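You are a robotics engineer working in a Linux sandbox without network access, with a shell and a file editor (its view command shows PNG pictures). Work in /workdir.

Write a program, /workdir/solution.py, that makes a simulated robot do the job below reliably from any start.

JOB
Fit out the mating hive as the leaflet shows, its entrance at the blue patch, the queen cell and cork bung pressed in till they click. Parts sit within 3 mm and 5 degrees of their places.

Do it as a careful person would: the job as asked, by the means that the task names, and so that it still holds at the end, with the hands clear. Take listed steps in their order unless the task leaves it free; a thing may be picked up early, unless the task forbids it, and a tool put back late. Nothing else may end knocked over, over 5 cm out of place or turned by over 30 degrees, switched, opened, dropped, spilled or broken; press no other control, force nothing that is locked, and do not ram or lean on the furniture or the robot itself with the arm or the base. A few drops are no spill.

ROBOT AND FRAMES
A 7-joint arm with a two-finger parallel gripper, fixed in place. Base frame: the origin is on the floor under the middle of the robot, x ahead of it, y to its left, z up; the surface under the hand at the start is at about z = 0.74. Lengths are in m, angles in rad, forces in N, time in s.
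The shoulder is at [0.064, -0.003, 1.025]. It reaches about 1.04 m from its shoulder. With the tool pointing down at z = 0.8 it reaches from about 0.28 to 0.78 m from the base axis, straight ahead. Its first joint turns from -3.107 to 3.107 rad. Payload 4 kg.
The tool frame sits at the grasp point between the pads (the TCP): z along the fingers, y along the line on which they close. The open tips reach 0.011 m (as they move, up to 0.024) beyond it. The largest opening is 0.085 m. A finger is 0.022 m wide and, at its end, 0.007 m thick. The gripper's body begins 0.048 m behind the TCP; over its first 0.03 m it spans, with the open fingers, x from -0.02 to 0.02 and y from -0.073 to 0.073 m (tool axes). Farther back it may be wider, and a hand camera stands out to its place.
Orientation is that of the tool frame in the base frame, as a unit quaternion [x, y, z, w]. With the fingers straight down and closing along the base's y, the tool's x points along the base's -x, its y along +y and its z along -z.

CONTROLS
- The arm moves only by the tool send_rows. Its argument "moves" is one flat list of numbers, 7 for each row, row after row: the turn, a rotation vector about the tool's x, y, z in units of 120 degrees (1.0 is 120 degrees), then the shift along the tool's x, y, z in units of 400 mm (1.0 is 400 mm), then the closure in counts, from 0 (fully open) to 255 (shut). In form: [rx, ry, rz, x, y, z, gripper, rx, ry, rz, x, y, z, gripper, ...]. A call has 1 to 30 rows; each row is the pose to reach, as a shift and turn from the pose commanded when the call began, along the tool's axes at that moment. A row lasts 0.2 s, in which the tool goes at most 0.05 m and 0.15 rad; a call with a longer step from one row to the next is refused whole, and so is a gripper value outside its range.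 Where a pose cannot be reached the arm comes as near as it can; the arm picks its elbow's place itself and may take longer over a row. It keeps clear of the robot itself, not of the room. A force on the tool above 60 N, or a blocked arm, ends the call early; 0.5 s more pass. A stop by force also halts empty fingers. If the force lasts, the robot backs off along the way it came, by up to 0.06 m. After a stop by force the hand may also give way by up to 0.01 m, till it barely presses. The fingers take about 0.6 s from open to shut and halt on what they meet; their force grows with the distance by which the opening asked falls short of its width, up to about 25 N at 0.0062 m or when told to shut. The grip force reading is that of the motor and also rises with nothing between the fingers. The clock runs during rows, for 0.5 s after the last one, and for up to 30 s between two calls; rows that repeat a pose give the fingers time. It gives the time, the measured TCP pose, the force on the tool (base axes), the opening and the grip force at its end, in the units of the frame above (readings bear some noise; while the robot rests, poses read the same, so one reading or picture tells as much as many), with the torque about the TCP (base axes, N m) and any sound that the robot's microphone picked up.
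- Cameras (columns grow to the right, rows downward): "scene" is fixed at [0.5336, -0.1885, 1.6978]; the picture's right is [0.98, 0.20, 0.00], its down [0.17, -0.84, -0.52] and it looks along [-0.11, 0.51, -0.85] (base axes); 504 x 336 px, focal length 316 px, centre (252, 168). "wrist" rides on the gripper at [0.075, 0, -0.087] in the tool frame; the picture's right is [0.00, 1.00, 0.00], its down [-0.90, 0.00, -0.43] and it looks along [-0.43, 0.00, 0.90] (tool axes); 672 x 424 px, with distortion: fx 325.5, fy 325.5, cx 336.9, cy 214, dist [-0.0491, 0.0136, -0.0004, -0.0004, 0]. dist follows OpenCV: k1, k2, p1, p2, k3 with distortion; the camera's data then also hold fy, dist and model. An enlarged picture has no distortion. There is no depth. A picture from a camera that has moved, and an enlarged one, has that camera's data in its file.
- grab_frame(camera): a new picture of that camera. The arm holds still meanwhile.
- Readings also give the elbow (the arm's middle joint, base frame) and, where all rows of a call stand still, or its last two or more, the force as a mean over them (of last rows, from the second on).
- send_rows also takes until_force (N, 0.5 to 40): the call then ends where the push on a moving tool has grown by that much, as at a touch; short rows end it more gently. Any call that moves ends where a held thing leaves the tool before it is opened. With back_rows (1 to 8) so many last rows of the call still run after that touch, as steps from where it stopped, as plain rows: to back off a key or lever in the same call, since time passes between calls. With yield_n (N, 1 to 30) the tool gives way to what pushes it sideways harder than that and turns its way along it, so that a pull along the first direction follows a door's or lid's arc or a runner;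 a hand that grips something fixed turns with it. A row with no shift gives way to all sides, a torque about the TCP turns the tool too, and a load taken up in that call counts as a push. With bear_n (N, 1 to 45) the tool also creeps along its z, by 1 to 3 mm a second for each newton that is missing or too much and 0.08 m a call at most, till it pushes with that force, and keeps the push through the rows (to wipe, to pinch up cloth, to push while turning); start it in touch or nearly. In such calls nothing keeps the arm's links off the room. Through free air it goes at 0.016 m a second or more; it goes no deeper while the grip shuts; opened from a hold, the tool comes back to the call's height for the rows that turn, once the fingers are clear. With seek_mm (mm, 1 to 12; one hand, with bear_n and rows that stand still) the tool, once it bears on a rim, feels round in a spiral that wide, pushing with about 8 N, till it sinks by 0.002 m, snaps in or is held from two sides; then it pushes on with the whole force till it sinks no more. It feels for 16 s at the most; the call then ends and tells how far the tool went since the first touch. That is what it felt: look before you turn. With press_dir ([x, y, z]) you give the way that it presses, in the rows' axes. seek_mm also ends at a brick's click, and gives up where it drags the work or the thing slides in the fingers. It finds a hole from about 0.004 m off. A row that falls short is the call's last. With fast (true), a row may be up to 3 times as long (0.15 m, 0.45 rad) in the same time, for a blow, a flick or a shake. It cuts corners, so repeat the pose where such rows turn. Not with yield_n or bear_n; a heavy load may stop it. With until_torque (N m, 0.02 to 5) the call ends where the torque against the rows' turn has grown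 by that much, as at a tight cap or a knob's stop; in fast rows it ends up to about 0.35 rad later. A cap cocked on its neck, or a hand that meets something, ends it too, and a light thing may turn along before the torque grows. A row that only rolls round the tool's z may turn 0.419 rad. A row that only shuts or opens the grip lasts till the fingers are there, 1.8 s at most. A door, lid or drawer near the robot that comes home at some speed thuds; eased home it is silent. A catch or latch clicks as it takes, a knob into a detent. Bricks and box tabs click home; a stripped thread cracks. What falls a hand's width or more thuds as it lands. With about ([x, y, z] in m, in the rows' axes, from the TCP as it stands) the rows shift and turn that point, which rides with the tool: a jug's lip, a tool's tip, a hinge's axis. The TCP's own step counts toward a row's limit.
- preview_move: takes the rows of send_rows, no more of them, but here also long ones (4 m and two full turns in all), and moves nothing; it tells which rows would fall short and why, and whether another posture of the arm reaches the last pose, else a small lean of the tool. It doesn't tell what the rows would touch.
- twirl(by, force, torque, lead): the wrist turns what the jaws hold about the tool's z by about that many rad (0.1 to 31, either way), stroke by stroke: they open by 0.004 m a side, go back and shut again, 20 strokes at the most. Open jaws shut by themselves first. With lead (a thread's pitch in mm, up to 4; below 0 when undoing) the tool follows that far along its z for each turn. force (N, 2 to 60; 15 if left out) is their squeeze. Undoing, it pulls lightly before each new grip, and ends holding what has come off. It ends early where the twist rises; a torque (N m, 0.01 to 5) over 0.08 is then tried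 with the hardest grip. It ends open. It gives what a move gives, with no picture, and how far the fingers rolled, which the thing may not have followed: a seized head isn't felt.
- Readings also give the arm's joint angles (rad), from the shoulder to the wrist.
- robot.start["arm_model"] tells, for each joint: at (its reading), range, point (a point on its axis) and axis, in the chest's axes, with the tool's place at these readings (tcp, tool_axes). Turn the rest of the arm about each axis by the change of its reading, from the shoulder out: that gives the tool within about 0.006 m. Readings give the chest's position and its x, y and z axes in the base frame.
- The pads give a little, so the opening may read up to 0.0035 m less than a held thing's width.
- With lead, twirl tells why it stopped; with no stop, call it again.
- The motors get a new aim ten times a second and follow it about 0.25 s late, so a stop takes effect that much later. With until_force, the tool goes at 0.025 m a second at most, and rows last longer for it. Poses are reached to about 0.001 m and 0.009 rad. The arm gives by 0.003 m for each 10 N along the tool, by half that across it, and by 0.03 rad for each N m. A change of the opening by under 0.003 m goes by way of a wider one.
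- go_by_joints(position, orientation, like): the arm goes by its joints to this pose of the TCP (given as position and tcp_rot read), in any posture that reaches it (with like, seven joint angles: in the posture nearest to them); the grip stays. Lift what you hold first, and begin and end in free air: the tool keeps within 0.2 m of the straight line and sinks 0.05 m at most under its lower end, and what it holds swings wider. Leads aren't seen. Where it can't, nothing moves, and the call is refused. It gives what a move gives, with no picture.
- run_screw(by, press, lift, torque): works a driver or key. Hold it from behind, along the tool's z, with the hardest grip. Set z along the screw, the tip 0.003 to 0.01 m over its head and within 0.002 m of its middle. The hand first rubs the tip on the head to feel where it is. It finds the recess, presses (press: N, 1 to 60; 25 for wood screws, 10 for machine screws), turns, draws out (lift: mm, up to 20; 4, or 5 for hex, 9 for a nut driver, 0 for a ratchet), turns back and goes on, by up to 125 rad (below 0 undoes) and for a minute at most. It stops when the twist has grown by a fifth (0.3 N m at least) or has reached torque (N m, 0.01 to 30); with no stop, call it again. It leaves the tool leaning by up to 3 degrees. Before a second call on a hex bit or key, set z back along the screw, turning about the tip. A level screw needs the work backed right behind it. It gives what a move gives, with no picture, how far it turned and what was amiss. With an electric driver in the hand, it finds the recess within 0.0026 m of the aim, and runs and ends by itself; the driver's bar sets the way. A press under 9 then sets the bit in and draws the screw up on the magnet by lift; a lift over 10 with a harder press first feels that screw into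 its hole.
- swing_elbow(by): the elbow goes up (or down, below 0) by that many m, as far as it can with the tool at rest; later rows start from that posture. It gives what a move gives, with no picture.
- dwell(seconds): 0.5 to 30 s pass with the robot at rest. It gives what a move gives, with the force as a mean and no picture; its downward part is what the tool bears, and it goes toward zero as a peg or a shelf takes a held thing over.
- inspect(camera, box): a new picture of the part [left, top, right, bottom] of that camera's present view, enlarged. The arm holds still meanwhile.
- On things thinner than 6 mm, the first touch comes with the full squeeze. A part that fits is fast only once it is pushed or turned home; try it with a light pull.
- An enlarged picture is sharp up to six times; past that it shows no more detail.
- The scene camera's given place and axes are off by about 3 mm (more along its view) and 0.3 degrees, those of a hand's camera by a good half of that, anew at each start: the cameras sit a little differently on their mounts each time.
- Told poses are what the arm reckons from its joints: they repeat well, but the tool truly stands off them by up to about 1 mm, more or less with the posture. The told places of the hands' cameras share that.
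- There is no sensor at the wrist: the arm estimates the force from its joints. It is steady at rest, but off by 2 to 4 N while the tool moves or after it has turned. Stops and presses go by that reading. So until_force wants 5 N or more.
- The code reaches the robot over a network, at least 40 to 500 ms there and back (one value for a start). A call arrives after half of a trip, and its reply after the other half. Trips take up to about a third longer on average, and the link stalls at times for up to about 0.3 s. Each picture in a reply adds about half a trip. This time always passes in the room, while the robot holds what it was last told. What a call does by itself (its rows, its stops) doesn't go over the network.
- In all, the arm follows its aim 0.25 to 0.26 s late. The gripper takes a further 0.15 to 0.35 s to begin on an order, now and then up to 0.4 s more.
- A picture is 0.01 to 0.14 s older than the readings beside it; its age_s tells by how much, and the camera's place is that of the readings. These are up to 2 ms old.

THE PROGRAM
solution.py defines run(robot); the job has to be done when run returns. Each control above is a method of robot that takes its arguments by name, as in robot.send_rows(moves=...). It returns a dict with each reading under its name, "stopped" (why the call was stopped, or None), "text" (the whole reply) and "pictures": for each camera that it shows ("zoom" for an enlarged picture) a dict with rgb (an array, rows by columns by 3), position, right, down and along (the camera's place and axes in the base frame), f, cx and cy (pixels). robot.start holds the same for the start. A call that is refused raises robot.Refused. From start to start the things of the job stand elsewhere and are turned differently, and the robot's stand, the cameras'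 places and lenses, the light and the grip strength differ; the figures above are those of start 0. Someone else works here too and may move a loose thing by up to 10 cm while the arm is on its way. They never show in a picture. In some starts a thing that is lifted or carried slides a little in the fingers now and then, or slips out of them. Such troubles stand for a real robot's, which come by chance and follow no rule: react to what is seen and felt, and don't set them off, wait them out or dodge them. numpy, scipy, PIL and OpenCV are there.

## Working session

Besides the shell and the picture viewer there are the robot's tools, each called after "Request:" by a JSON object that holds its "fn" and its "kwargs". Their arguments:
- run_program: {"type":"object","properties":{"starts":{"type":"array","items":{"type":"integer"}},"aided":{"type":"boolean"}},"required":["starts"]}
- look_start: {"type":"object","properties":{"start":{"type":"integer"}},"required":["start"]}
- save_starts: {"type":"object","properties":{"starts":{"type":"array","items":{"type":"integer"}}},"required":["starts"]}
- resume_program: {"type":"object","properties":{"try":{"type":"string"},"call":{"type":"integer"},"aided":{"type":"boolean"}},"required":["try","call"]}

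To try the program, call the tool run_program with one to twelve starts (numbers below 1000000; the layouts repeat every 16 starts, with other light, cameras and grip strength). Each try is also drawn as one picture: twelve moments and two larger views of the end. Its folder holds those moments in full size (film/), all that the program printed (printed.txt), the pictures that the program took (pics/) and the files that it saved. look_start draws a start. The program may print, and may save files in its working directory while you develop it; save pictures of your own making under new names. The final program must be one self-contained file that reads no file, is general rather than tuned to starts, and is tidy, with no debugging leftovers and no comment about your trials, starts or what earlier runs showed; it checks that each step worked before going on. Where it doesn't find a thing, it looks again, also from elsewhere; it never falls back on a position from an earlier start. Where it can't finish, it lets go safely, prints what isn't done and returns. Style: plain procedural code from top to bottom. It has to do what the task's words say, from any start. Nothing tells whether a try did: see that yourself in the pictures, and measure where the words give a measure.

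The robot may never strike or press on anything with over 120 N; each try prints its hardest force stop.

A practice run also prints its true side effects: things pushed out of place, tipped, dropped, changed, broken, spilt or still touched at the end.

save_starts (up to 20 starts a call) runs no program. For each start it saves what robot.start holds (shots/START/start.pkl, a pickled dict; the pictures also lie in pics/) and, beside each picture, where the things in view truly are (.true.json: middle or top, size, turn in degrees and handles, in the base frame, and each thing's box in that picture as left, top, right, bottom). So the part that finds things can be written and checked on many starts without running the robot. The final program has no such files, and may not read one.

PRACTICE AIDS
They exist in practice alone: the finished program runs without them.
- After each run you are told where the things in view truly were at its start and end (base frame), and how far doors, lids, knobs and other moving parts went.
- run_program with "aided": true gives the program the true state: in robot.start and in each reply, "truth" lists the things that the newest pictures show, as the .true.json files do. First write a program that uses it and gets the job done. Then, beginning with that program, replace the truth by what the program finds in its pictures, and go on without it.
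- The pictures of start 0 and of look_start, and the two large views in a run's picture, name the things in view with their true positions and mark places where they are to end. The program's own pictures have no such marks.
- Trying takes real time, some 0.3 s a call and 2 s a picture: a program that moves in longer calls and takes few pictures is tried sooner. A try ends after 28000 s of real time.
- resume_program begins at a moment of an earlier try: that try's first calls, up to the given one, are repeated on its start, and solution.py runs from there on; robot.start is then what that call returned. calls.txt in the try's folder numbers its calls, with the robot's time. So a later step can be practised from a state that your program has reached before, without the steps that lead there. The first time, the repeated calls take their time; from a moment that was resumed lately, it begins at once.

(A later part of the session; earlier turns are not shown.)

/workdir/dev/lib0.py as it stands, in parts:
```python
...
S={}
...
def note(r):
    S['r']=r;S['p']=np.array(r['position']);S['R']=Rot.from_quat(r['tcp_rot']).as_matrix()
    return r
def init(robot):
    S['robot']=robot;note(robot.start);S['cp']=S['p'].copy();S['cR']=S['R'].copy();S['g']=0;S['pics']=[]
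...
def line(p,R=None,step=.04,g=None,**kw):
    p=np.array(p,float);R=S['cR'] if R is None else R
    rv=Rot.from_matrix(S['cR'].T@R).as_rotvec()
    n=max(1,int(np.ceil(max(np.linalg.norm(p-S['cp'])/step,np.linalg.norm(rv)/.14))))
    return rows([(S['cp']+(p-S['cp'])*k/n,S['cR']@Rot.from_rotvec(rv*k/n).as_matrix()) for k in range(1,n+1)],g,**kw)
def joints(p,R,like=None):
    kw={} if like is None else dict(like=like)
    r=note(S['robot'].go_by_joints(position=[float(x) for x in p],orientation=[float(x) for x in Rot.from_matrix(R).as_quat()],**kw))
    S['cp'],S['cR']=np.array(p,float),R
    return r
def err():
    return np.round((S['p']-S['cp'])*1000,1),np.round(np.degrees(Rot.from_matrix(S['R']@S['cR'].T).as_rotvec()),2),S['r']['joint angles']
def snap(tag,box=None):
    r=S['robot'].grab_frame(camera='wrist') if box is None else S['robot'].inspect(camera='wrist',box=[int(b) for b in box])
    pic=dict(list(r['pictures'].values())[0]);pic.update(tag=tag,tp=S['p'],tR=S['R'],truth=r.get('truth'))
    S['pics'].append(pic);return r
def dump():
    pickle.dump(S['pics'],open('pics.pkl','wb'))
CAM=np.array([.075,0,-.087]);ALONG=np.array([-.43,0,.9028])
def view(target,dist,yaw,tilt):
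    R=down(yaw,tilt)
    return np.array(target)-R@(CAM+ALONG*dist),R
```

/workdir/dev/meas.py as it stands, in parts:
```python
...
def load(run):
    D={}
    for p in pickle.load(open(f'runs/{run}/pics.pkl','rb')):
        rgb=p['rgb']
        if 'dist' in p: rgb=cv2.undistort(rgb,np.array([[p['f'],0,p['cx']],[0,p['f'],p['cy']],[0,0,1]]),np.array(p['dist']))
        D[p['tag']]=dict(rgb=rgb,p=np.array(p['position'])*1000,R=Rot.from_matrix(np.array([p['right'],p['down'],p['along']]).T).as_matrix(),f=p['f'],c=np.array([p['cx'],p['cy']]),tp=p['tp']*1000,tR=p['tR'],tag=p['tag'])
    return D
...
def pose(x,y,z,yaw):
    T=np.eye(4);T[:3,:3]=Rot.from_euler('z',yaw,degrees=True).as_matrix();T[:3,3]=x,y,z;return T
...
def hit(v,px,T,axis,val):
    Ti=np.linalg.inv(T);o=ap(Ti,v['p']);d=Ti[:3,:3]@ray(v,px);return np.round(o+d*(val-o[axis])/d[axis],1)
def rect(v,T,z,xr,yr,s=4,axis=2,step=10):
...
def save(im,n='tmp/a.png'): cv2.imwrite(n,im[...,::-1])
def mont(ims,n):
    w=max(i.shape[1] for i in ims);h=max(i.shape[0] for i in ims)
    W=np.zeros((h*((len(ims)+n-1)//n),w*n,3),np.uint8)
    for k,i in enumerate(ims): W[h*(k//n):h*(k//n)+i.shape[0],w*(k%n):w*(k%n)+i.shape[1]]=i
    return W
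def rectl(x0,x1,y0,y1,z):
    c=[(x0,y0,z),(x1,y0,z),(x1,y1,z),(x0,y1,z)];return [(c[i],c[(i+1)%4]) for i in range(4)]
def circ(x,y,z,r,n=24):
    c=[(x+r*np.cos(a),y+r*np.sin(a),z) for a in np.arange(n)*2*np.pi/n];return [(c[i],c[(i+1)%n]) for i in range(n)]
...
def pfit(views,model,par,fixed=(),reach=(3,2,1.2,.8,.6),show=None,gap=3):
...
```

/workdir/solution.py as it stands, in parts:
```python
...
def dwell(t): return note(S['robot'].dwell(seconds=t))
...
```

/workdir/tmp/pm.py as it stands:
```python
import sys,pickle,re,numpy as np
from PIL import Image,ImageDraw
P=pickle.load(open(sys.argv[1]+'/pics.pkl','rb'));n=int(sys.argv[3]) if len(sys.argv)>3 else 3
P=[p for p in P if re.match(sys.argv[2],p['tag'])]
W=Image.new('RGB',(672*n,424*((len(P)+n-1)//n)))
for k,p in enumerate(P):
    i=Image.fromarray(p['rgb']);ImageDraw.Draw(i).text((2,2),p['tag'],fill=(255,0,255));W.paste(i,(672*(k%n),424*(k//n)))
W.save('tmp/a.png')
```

View /workdir/tmp/a.png

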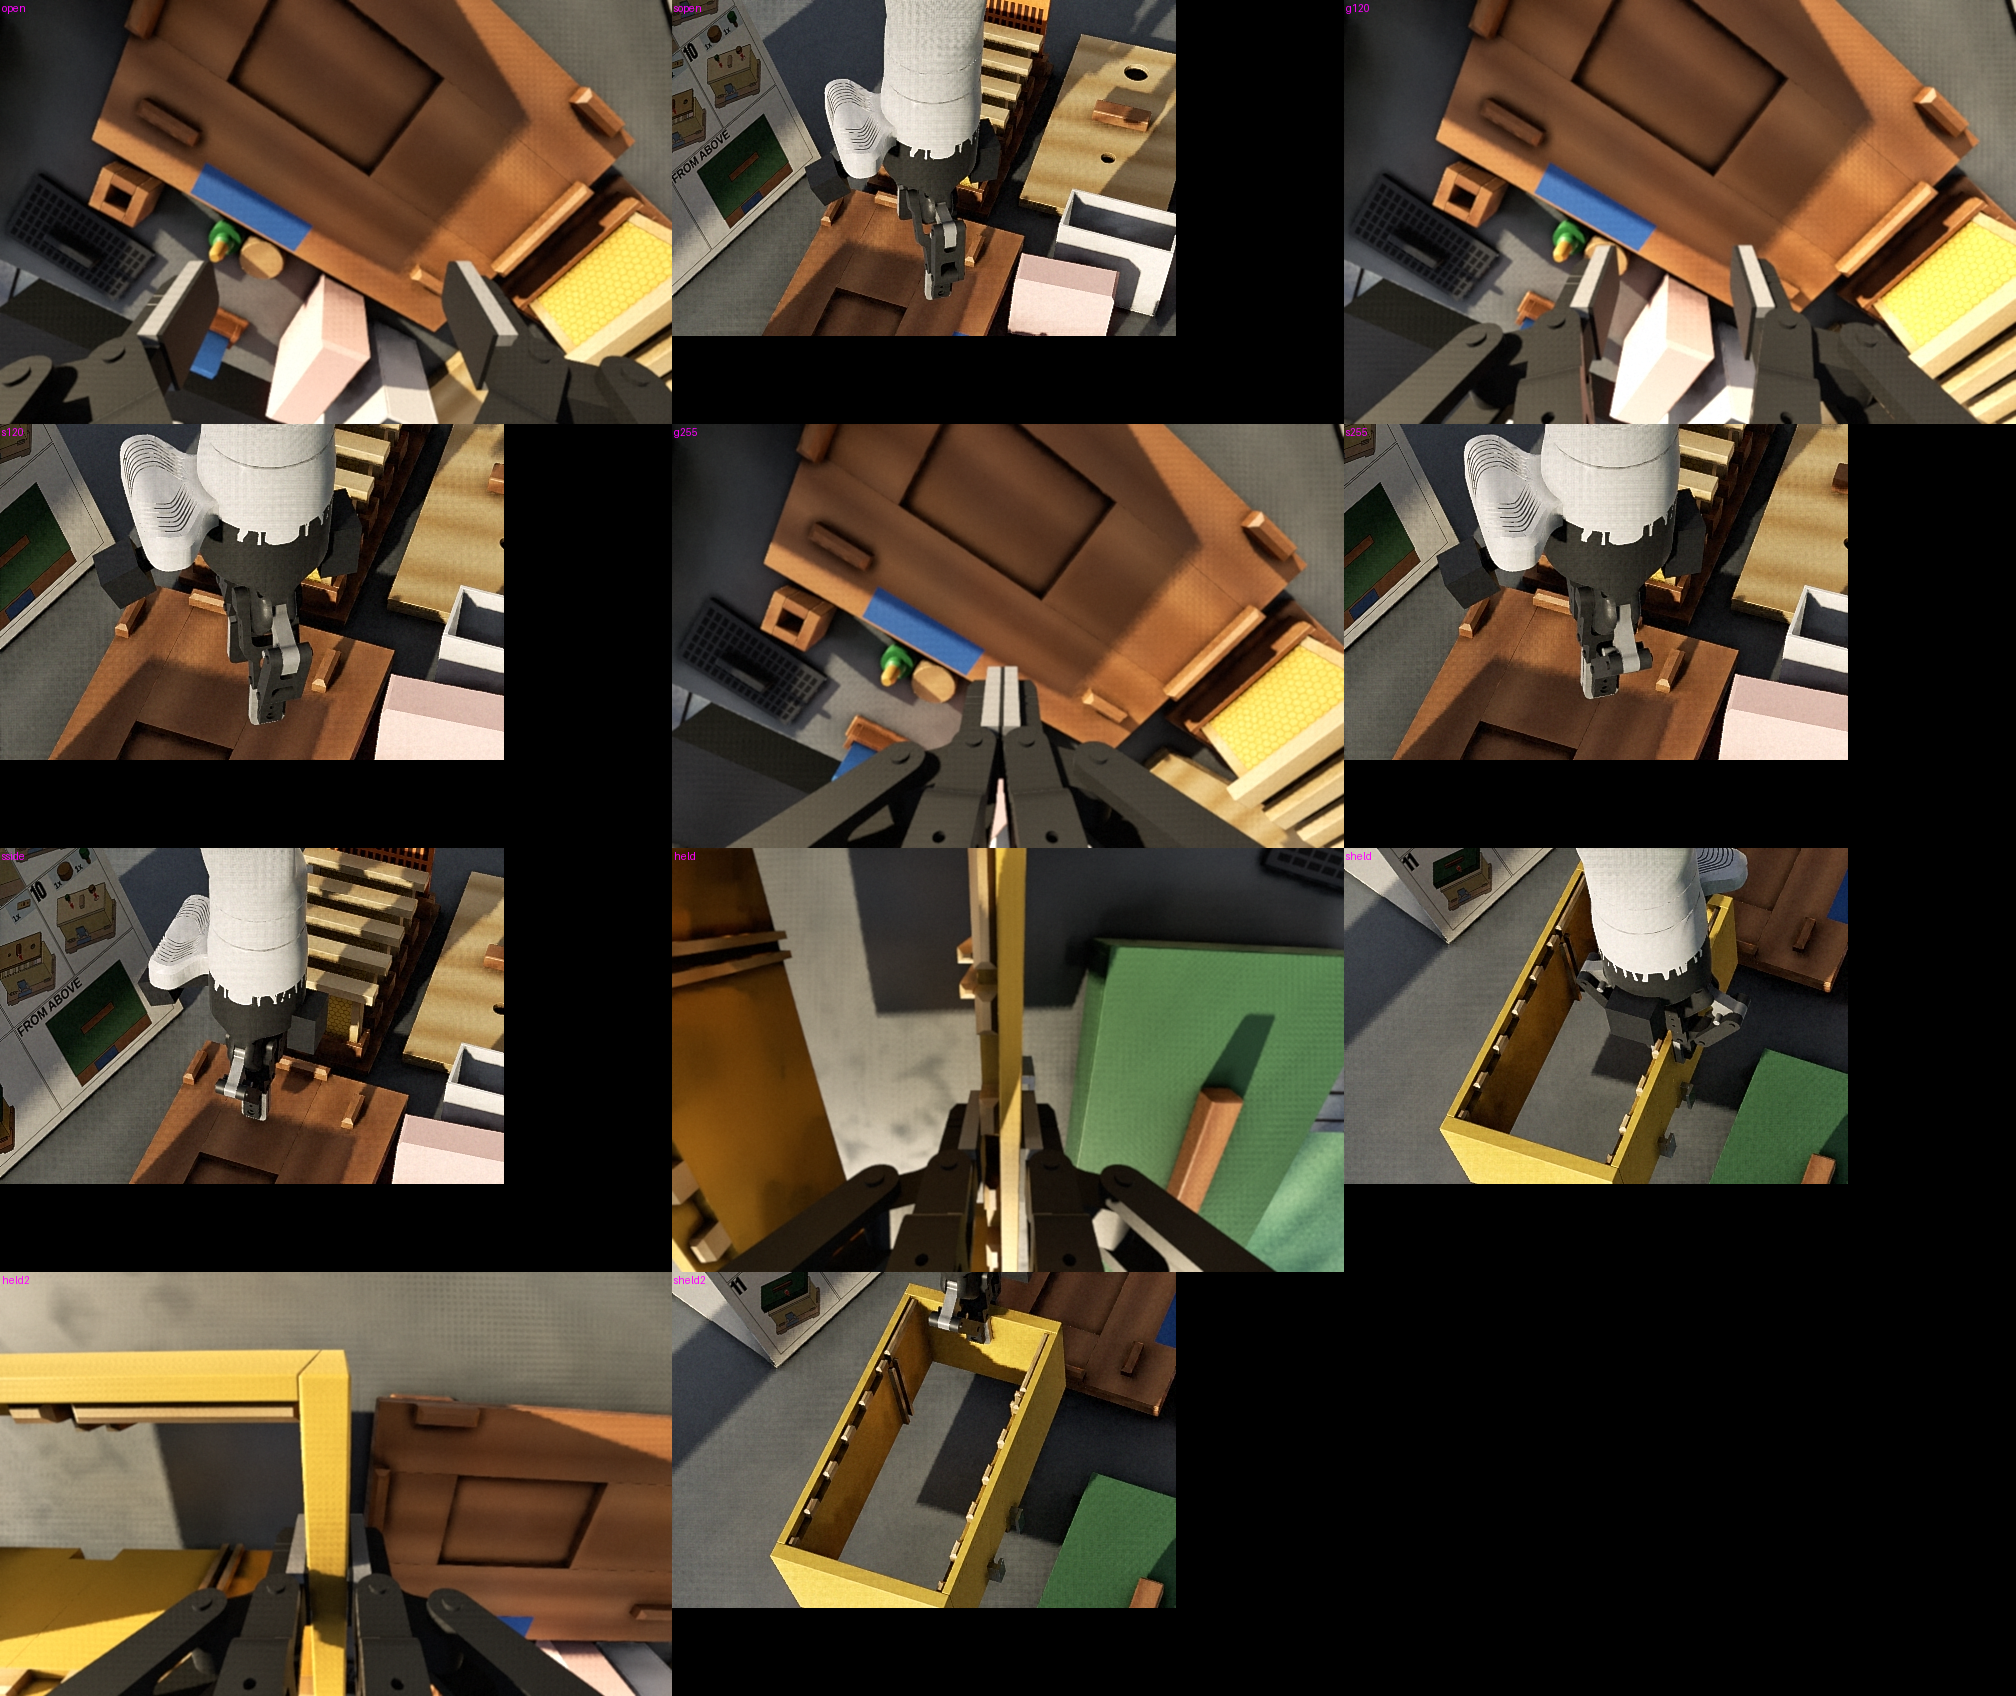

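```bash
cd /workdir
cat > dev/e4.py <<'E'
def run(robot):
    init(robot)
    a=np.radians(-45);U=np.array([np.cos(a),np.sin(a),0]);V=np.array([-np.sin(a),np.cos(a),0])
    T=lambda u,v,z:u*U+v*V+[0,0,z]
    def zoom(tag,t,size):
        c=S['R'].T@(t-S['p'])-CAM
        d=c@ALONG;x=337+325.5*c[1]/d;y=214+325.5*(c@[-.9028,0,-.43])/d
        w=min(max(size/d*325.5/2,56),336);h=w*424/672
        x=np.clip(x,w,672-w);y=np.clip(y,h,424-h)
        snap(tag,[x-w,y-h,x+w,y+h])
    def go(t,d,yaw,tilt):
        p,R=view(t,d,np.radians(yaw+45),tilt)
        try:
            if S['cp'][2]<1.05: line([S['cp'][0],S['cp'][1],1.06])
            joints([p[0],p[1],max(p[2],1.06)],R,like=[-np.arctan2(p[1],p[0]),.4,0,1.3,0,1.3,0]);line(p,R);note(robot.dwell(seconds=1));print(np.round(p,3),err());return True
        except robot.Refused as e: print('refused',e);return False
    F=T(-.03,.59,.768)
    if go(F,.27,0,0):
        snap('full');snap('fullz',[0,0,672,424]);snap('z2',[168,60,504,272]);snap('z2b',[0,0,336,212])
        line(S['cp'],g=195);snap('fing',[220,220,460,372]);snap('fing1');line(S['cp'],g=0)
    cell=T(-.184,.475,.752);bung=T(-.035,.456,.75)
    if go(T(-.11,.46,.75),.25,0,.444): zoom('celltop',cell,.08);zoom('bungtop',bung,.08);zoom('grtop',T(-.142,.388,.745),.14)
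    if go(T(-.035,.456,.79),.33,80,-.72): zoom('bung',bung,.08);zoom('fond',T(.078,.429,.78),.2);zoom('gate',T(-.045,.375,.77),.12);zoom('gr',T(-.142,.388,.745),.14);zoom('cell',cell,.08);zoom('floor',T(0,.55,.76),.3)
    if go(T(.4,.42,.79),.42,95,-.65): zoom('crown',T(.444,.419,.75),.25);zoom('tub',T(.211,.391,.79),.2);zoom('rack',T(.27,.605,.79),.3)
    if go(T(.444,.419,.75),.36,0,.444): zoom('crowntop',T(.444,.419,.75),.34);zoom('exc',T(.373,.605,.8),.2);zoom('tubtop',T(.211,.391,.79),.2)
    if go(T(-.353,.421,.8),.42,-80,-.6): zoom('roof',T(-.353,.421,.77),.28)
    if go(T(-.353,.421,.78),.36,0,.444): zoom('rooftop',T(-.353,.421,.78),.35)
    if go(T(.27,.605,.8),.33,170,-.3): zoom('rack2',T(.27,.605,.79),.3);zoom('rack3',T(.35,.58,.79),.16)
    if go(T(-.03,.84,.87),.36,175,-.5):
        snap('leaf')
        for i,b in enumerate(([130,60,350,200],[330,60,550,200],[130,160,350,300],[330,160,550,300])): snap('leaf%d'%i,b)
    dump()
E
cat dev/lib0.py dev/e4.py > solution.py
```

```text
(no output)
```

Request:
{"fn": "run_program", "kwargs": {"starts": [15], "aided": true}}

```text
start 15: the program ran to its end; ended at 87 s after 48 calls; force stops 0; side effects: none; picture: runs/007_start15/film.png
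truly, at the start (base frame, m): hive body middle [0.171, 0.718, 0.79], turned -59.0 degrees; floor grille middle [0.174, 0.375, 0.748], turned -45.0 degrees; feeder tub middle [0.426, 0.127, 0.786], turned 133.0 degrees; comb frame middle [0.545, 0.311, 0.788], turned -45.0 degrees; fondant block middle [0.358, 0.248, 0.78], turned -87.0 degrees; comb frame middle [0.573, 0.283, 0.788], turned -45.0 degrees; comb frame middle [0.601, 0.254, 0.788], turned -45.0 degrees; comb frame middle [0.629, 0.226, 0.788], turned -45.0 degrees; entrance gate middle [0.233, 0.297, 0.771], turned -45.0 degrees; comb frame middle [0.658, 0.198, 0.788], turned -45.0 degrees; crown board middle [0.61, -0.018, 0.753], turned 141.0 degrees; hive roof middle [0.048, 0.547, 0.769], turned -45.0 degrees; queen excluder middle [0.691, 0.164, 0.796], turned -45.0 degrees; queen cell middle [0.206, 0.466, 0.752], turned -133.0 degrees; cork bung middle [0.298, 0.347, 0.75], turned 12.0 degrees
truly, at the end (base frame, m): hive body middle [0.171, 0.718, 0.79], turned -59.0 degrees; floor grille middle [0.174, 0.375, 0.748], turned -45.0 degrees; feeder tub middle [0.426, 0.127, 0.786], turned 133.0 degrees; comb frame middle [0.545, 0.311, 0.788], turned -45.0 degrees; fondant block middle [0.358, 0.248, 0.78], turned -87.0 degrees; comb frame middle [0.573, 0.283, 0.788], turned -45.0 degrees; comb frame middle [0.601, 0.254, 0.788], turned -45.0 degrees; comb frame middle [0.629, 0.226, 0.788], turned -45.0 degrees; entrance gate middle [0.233, 0.297, 0.771], turned -45.0 degrees; comb frame middle [0.658, 0.198, 0.788], turned -45.0 degrees; crown board middle [0.61, -0.018, 0.753], turned 141.0 degrees; hive roof middle [0.048, 0.547, 0.769], turned -45.0 degrees; queen excluder middle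 [0.691, 0.164, 0.796], turned -45.0 degrees; queen cell middle [0.206, 0.466, 0.752], turned -133.0 degrees; cork bung middle [0.298, 0.347, 0.75], turned 12.0 degrees; leaflet middle [0.685, 0.545, 0.873], turned -65.0 degrees
[0.425 0.467 0.925] (array([-0.5, -0.4,  0.1]), array([ 0.17,  0.19, -0.23]), [0.557, 0.909, -0.838, 1.082, 0.635, 1.389, -0.503])
refused it found no way there; nothing moved
refused it found no way there; nothing moved
[0.38  0.182 0.959] (array([-0.6, -0.4, -0.2]), array([ 0.13, -0.02,  0.07]), [0.391, 0.443, -0.866, 2.028, 0.972, 1.321, 0.686])
[ 0.589 -0.039  0.999] (array([-0.2, -0.3,  0.1]), array([0.15, 0.11, 0.13]), [-0.77, 0.52, -0.726, 1.566, -0.028, 0.904, 0.962])
[0.255 0.403 0.982] (array([-0.2,  0. , -0. ]), array([ 0.07, -0.11, -0.12]), [0.382, 0.515, -0.517, 1.656, -0.389, 1.127, -1.276])
refused it found no way there; nothing moved
[0.515 0.164 0.982] (array([ 0.3, -0.1,  0.2]), array([-0.15,  0.02,  0.17]), [-2.032, -0.993, -1.321, 1.752, -1.246, 1.609, -1.798])
[0.432 0.497 1.041] (array([-0.5,  0.3,  0.2]), array([ 0.16,  0.13, -0.12]), [0.361, 0.726, -1.215, 1.414, 1.086, 1.15, 2.166])
```

```bash
cd /workdir; python3 tmp/pm.py runs/007_start15 'fing$|crown$|tub$|exc|roof|rack3|leaf[0-3]|leaf$|fullz'
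```

```text
(no output)
```

View /workdir/tmp/a.png

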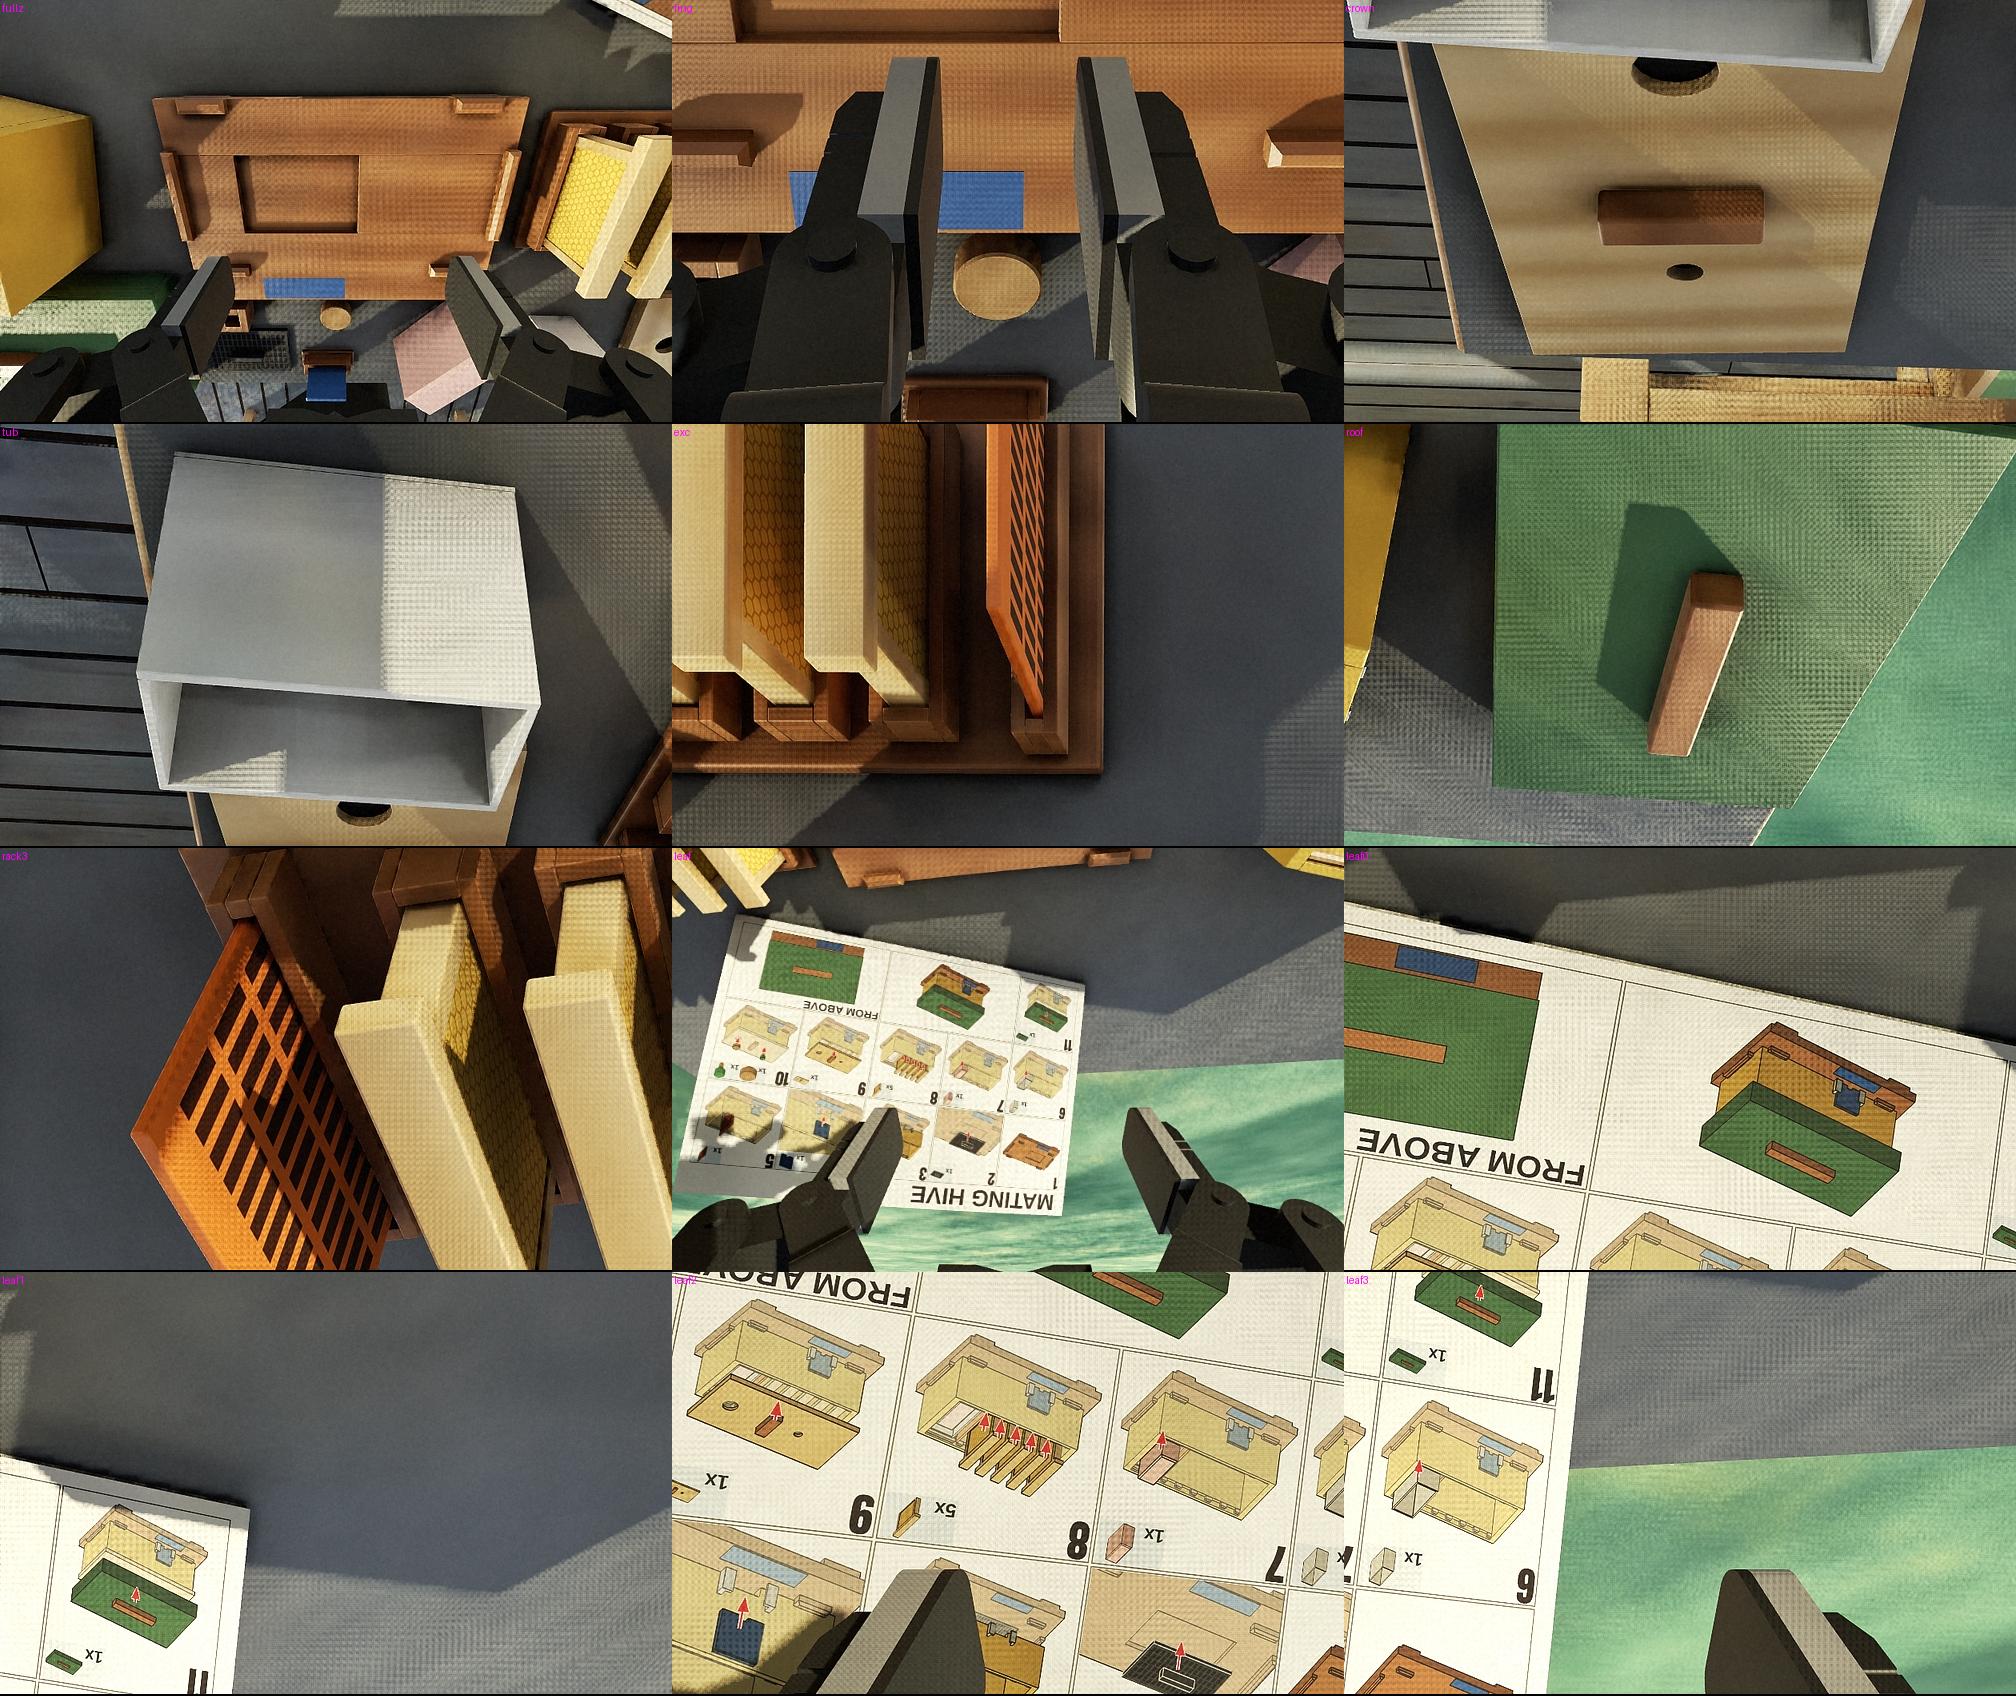

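```bash
cd /workdir; cat > tmp/t.py <<'E'
import sys;sys.path.insert(0,'dev')
from meas import *
A=load('004_start0');B=load('005_start2');C=load('007_start15');np.set_printoptions(suppress=True,precision=1)
def floor(q):
    s=rectl(-q['L'],q['L'],q['y0'],q['y1'],0)+rectl(q['px0'],q['px1'],q['py0'],q['py1'],0)+rectl(q['rx0'],q['rx1'],-q['ry'],q['ry'],0)
    b=[(sx*136-6,sx*136+6,-41,41,0,10) for sx in(1,-1)]+[(sx*103-18,sx*103+18,sy*74-6,sy*74+6,0,10) for sx in(1,-1) for sy in(1,-1)]
    return s,b
F=dict(L=142,y0=-114,y1=79.5,px0=-75,px1=5,py0=-111.5,py1=-86.5,rx0=-85.7,rx1=15.7,ry=35.7)
for t in 'full fullz z2 z2b'.split():
    print(t,C[t]['f'],C[t]['c'],C[t]['rgb'].shape);q=pfit([C[t]],floor,dict(X=406.6,Y=449,Z=768,A=-45,**F),fixed=list(F),reach=(3,1.5,.9,.9))
# pixel convention
for t in 'full fullz z2b'.split():
    T=pose(406.6,449,768,-45);a=rect(C[t],T,0,(-140,-10),(0,80),4,step=1000)[12:,30:].mean(2);b=rect(C['z2'],T,0,(-140,-10),(0,80),4,step=1000)[12:,30:].mean(2)
    print(t,cv2.findTransformECC(a.astype('f4'),b.astype('f4'),np.eye(2,3,dtype='f4'),cv2.MOTION_TRANSLATION,(3,100,1e-7),None,15)[1][:,2]/4*1000)
q=pfit([C['z2']],floor,dict(q),fixed=list(F),reach=(1.5,.9,.9));pfit([C['z2']],floor,dict(q,wx=0,wy=0),fixed=['L','wx'],reach=(.9,.9))
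q=pfit([A['floorz']],floor,dict(X=441.9,Y=484.4,Z=768,A=-45,**F),fixed=list(F),reach=(3,1.5,.9));pfit([A['floorz']],floor,q,fixed=['L'],reach=(.9,.9))
def crown(q): return rectl(-135,135,-q['W'],q['W'],q['h'])+circ(q['x1'],q['y1'],q['h'],q['r1'])+circ(q['x2'],q['y2'],q['h'],q['r2'])+rectl(q['hx']-q['hw'],q['hx']+q['hw'],-q['hl'],q['hl'],26),[(0,20,-30,30,12,26)]
T=pose(551,117,740,-42.7);v=A['crownz']
print([hit(v,p,T,2,12) for p in[(86,94),(571,74),(245,218),(258,218),(497,208),(521,208)]],[hit(v,p,T,2,26) for p in[(333,158),(374,269)]])
q=pfit([v],crown,dict(X=551,Y=117,Z=740,A=-42.7,W=73,h=12,x1=-49.5,y1=0,r1=7,x2=92,y2=0,r2=13,hx=10,hw=10,hl=30),fixed=['Z'],reach=(4,2,1))
q=pfit([C['crowntop']],crown,dict(q,X=610,Y=-18,A=141),fixed=['Z'],reach=(4,2,1))
def roof(q): return rectl(-143,143,-q['W'],q['W'],q['h'])+rectl(q['hx']-q['hl'],q['hx']+q['hl'],-q['hw'],q['hw'],58),[(-60,60,-10,10,40,58)]
q=pfit([A['roofz']],roof,dict(X=51,Y=634,Z=740,A=-45,W=81,h=42,hx=0,hl=60,hw=10),fixed=['Z'],reach=(4,2,1))
def gr(q): return rectl(-50,50,-q['W'],q['W'],q['h'])+rectl(q['hx']-q['hl'],q['hx']+q['hl'],-q['hw'],q['hw'],17),[]
g=pfit([A['grillez']],gr,dict(X=201,Y=410,Z=740,A=-49.7,W=35,h=4,hx=0,hl=20,hw=4),fixed=['Z'],reach=(2.5,1.5,.8))
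ims=[rect(A['grillez'],pose(*[g[k] for k in 'XYZA']),g['h'],(-55,55),(-40,40),6,step=5),
 rect(B['grille0'],pose(285,168,740,-100),35,(-55,55),(-10,40),6,axis=1,step=5),
 rect(B['cell0'],pose(363,70,740,-90),0,(-20,60),(-10,50),8,axis=1,step=5),
 rect(B['rackside'],pose(505,-165,748,-90),-9,(-70,70),(-10,90),4.8,axis=0,step=10),
 rect(B['gate0'],pose(275,45,740,-90),3,(-40,40),(-15,65),6,axis=1,step=5)]
v=C['fing'];T=np.eye(4);T[:3,:3]=v['tR'];T[:3,3]=v['tp']
ims+=[rect(v,T,11,(-45,45),(-40,30),7,axis=0,step=5)]
save(mont(ims,3))
E
python3 tmp/t.py
```

```text
full 325.5 [336.9 214. ] (424, 672, 3)
med res mm 0.254 n 209 {'X': 406.22, 'Y': 445.9, 'Z': 767.4, 'A': -44.89}
fullz 309.8 [336.3 212.8] (422, 672, 3)
med res mm 0.190 n 207 {'X': 406.52, 'Y': 446.25, 'Z': 767.24, 'A': -44.9}
z2 635.9 [337.4 307.3] (422, 672, 3)
med res mm 0.107 n 120 {'X': 406.85, 'Y': 445.88, 'Z': 768.95, 'A': -45.06}
z2b 621.3 [672.3 426.1] (422, 672, 3)
med res mm 0.039 n 52 {'X': 407.61, 'Y': 445.8, 'Z': 770.42, 'A': -45.03}
full [582.1 146.1]
fullz [458.7 337.9]
z2b [371.5 168.5]
med res mm 0.104 n 120 {'X': 406.85, 'Y': 445.87, 'Z': 768.95, 'A': -45.07}
med res mm 0.025 n 125 {'X': 405.69, 'Y': 447.01, 'Z': 769.25, 'A': -45.23, 'y0': -114.0, 'y1': 79.8, 'px0': -75.0, 'px1': 5.0, 'py0': -111.5, 'py1': -86.5, 'rx0': -86.42, 'rx1': 14.81, 'ry': 35.72, 'wy': -8.72}
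med res mm 0.181 n 199 {'X': 442.26, 'Y': 485.66, 'Z': 773.43, 'A': -44.65}
med res mm 0.050 n 208 {'X': 442.41, 'Y': 485.2, 'Z': 772.38, 'A': -44.75, 'y0': -113.78, 'y1': 79.46, 'px0': -75.69, 'px1': 4.93, 'py0': -111.71, 'py1': -86.39, 'rx0': -86.57, 'rx1': 15.71, 'ry': 36.02}
[array([-137.1,   74.4,   12. ]), array([136.3,  75.1,  12. ]), array([-50.5,   1.2,  12. ]), array([-43.2,   0.9,  12. ]), array([91.6,  1.2, 12. ]), array([105.1,   0.7,  12. ])] [array([ 0.3, 31.7, 26. ]), array([ 20.1, -29.2,  26. ])]
med res mm 0.047 n 200 {'X': 551.42, 'Y': 117.95, 'A': -42.55, 'W': 73.0, 'h': 16.62, 'x1': -49.42, 'y1': 0.05, 'r1': 7.19, 'x2': 90.16, 'y2': 0.02, 'r2': 12.74, 'hx': 10.01, 'hw': 10.25, 'hl': 30.37}
med res mm 0.041 n 197 {'X': 609.76, 'Y': -20.24, 'A': 140.71, 'W': 72.95, 'h': 9.66, 'x1': -49.4, 'y1': 0.05, 'r1': 7.47, 'x2': 91.15, 'y2': 0.04, 'r2': 13.59, 'hx': 10.07, 'hw': 10.0, 'hl': 29.76}
med res mm 0.069 n 151 {'X': 51.69, 'Y': 634.67, 'A': -44.7, 'W': 80.81, 'h': 46.58, 'hx': -0.0, 'hl': 60.71, 'hw': 10.36}
med res mm 0.042 n 131 {'X': 201.64, 'Y': 410.2, 'A': -49.57, 'W': 35.11, 'h': 6.02, 'hx': 0.21, 'hl': 20.31, 'hw': 4.23}
```

View /workdir/tmp/a.png

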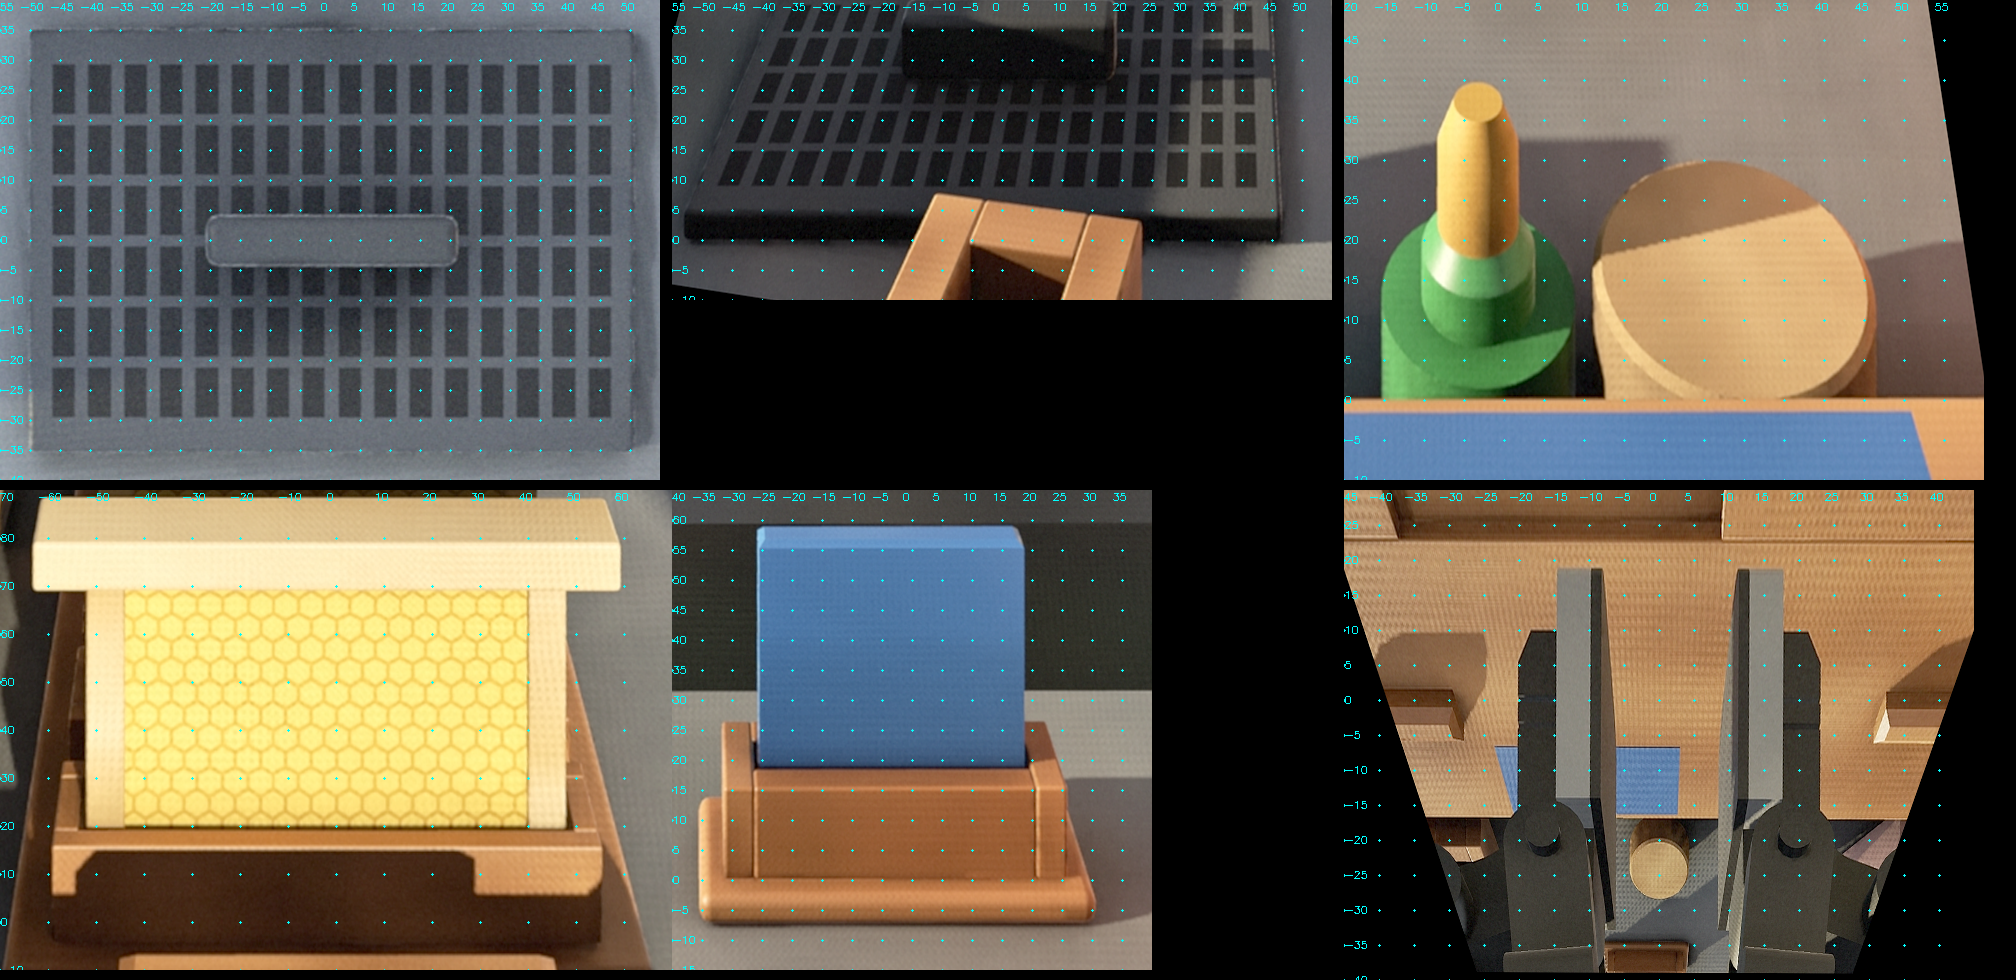

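```bash
cd /workdir
cat > tmp/t.py <<'E'
import sys;sys.path.insert(0,'dev')
from meas import *
A=load('004_start0');B=load('005_start2');C=load('007_start15');np.set_printoptions(suppress=True,precision=2)
def flat(v,dc,reg):
    X,Y=np.meshgrid(np.arange(reg[0],reg[1],1/1000),np.arange(reg[2],reg[3],1/1000))
    return cv2.remap(v['rgb'].mean(2).astype('f4'),(X*v['f']+v['c'][0]+dc).astype('f4'),(Y*v['f']+v['c'][1]+dc).astype('f4'),cv2.INTER_CUBIC)
for D,a,b,reg in[(C,'fing1','fing',(-.3,.3,.1,.45)),(C,'full','z2',(-.45,.45,-.4,.15)),(C,'fullz','z2',(-.45,.45,-.4,.15)),(C,'z2b','z2',(-.45,-.05,-.4,-.05)),(C,'full','z2b',(-.95,-.5,-.4,-.05)),(A,'gate','gatez',(-.15,.15,-.09,.09)),(A,'cell','cellz',(-.3,.3,-.2,.2))]:
    print(a,b,[cv2.findTransformECC(flat(D[a],dc,reg),flat(D[b],dc,reg),np.eye(2,3,dtype='f4'),cv2.MOTION_TRANSLATION,(3,100,1e-7),None,15)[1][:,2] for dc in(0,-.5)],'mrad')
E
python3 tmp/t.py
```

```text
fing1 fing [array([0.79, 0.28], dtype=float32), array([-0.17, -0.7 ], dtype=float32)] mrad
full z2 [array([ 0.63, -0.11], dtype=float32), array([-0.13, -0.86], dtype=float32)] mrad
fullz z2 [array([0.57, 0.69], dtype=float32), array([-0.27, -0.13], dtype=float32)] mrad
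z2b z2 [array([0.11, 0.29], dtype=float32), array([0.07, 0.29], dtype=float32)] mrad
full z2b [array([0.41, 0.68], dtype=float32), array([-0.32, -0.05], dtype=float32)] mrad
gate gatez [array([0.88, 0.46], dtype=float32), array([-0.45, -0.8 ], dtype=float32)] mrad
cell cellz [array([0.31, 1.24], dtype=float32), array([-0.73,  0.2 ], dtype=float32)] mrad
```

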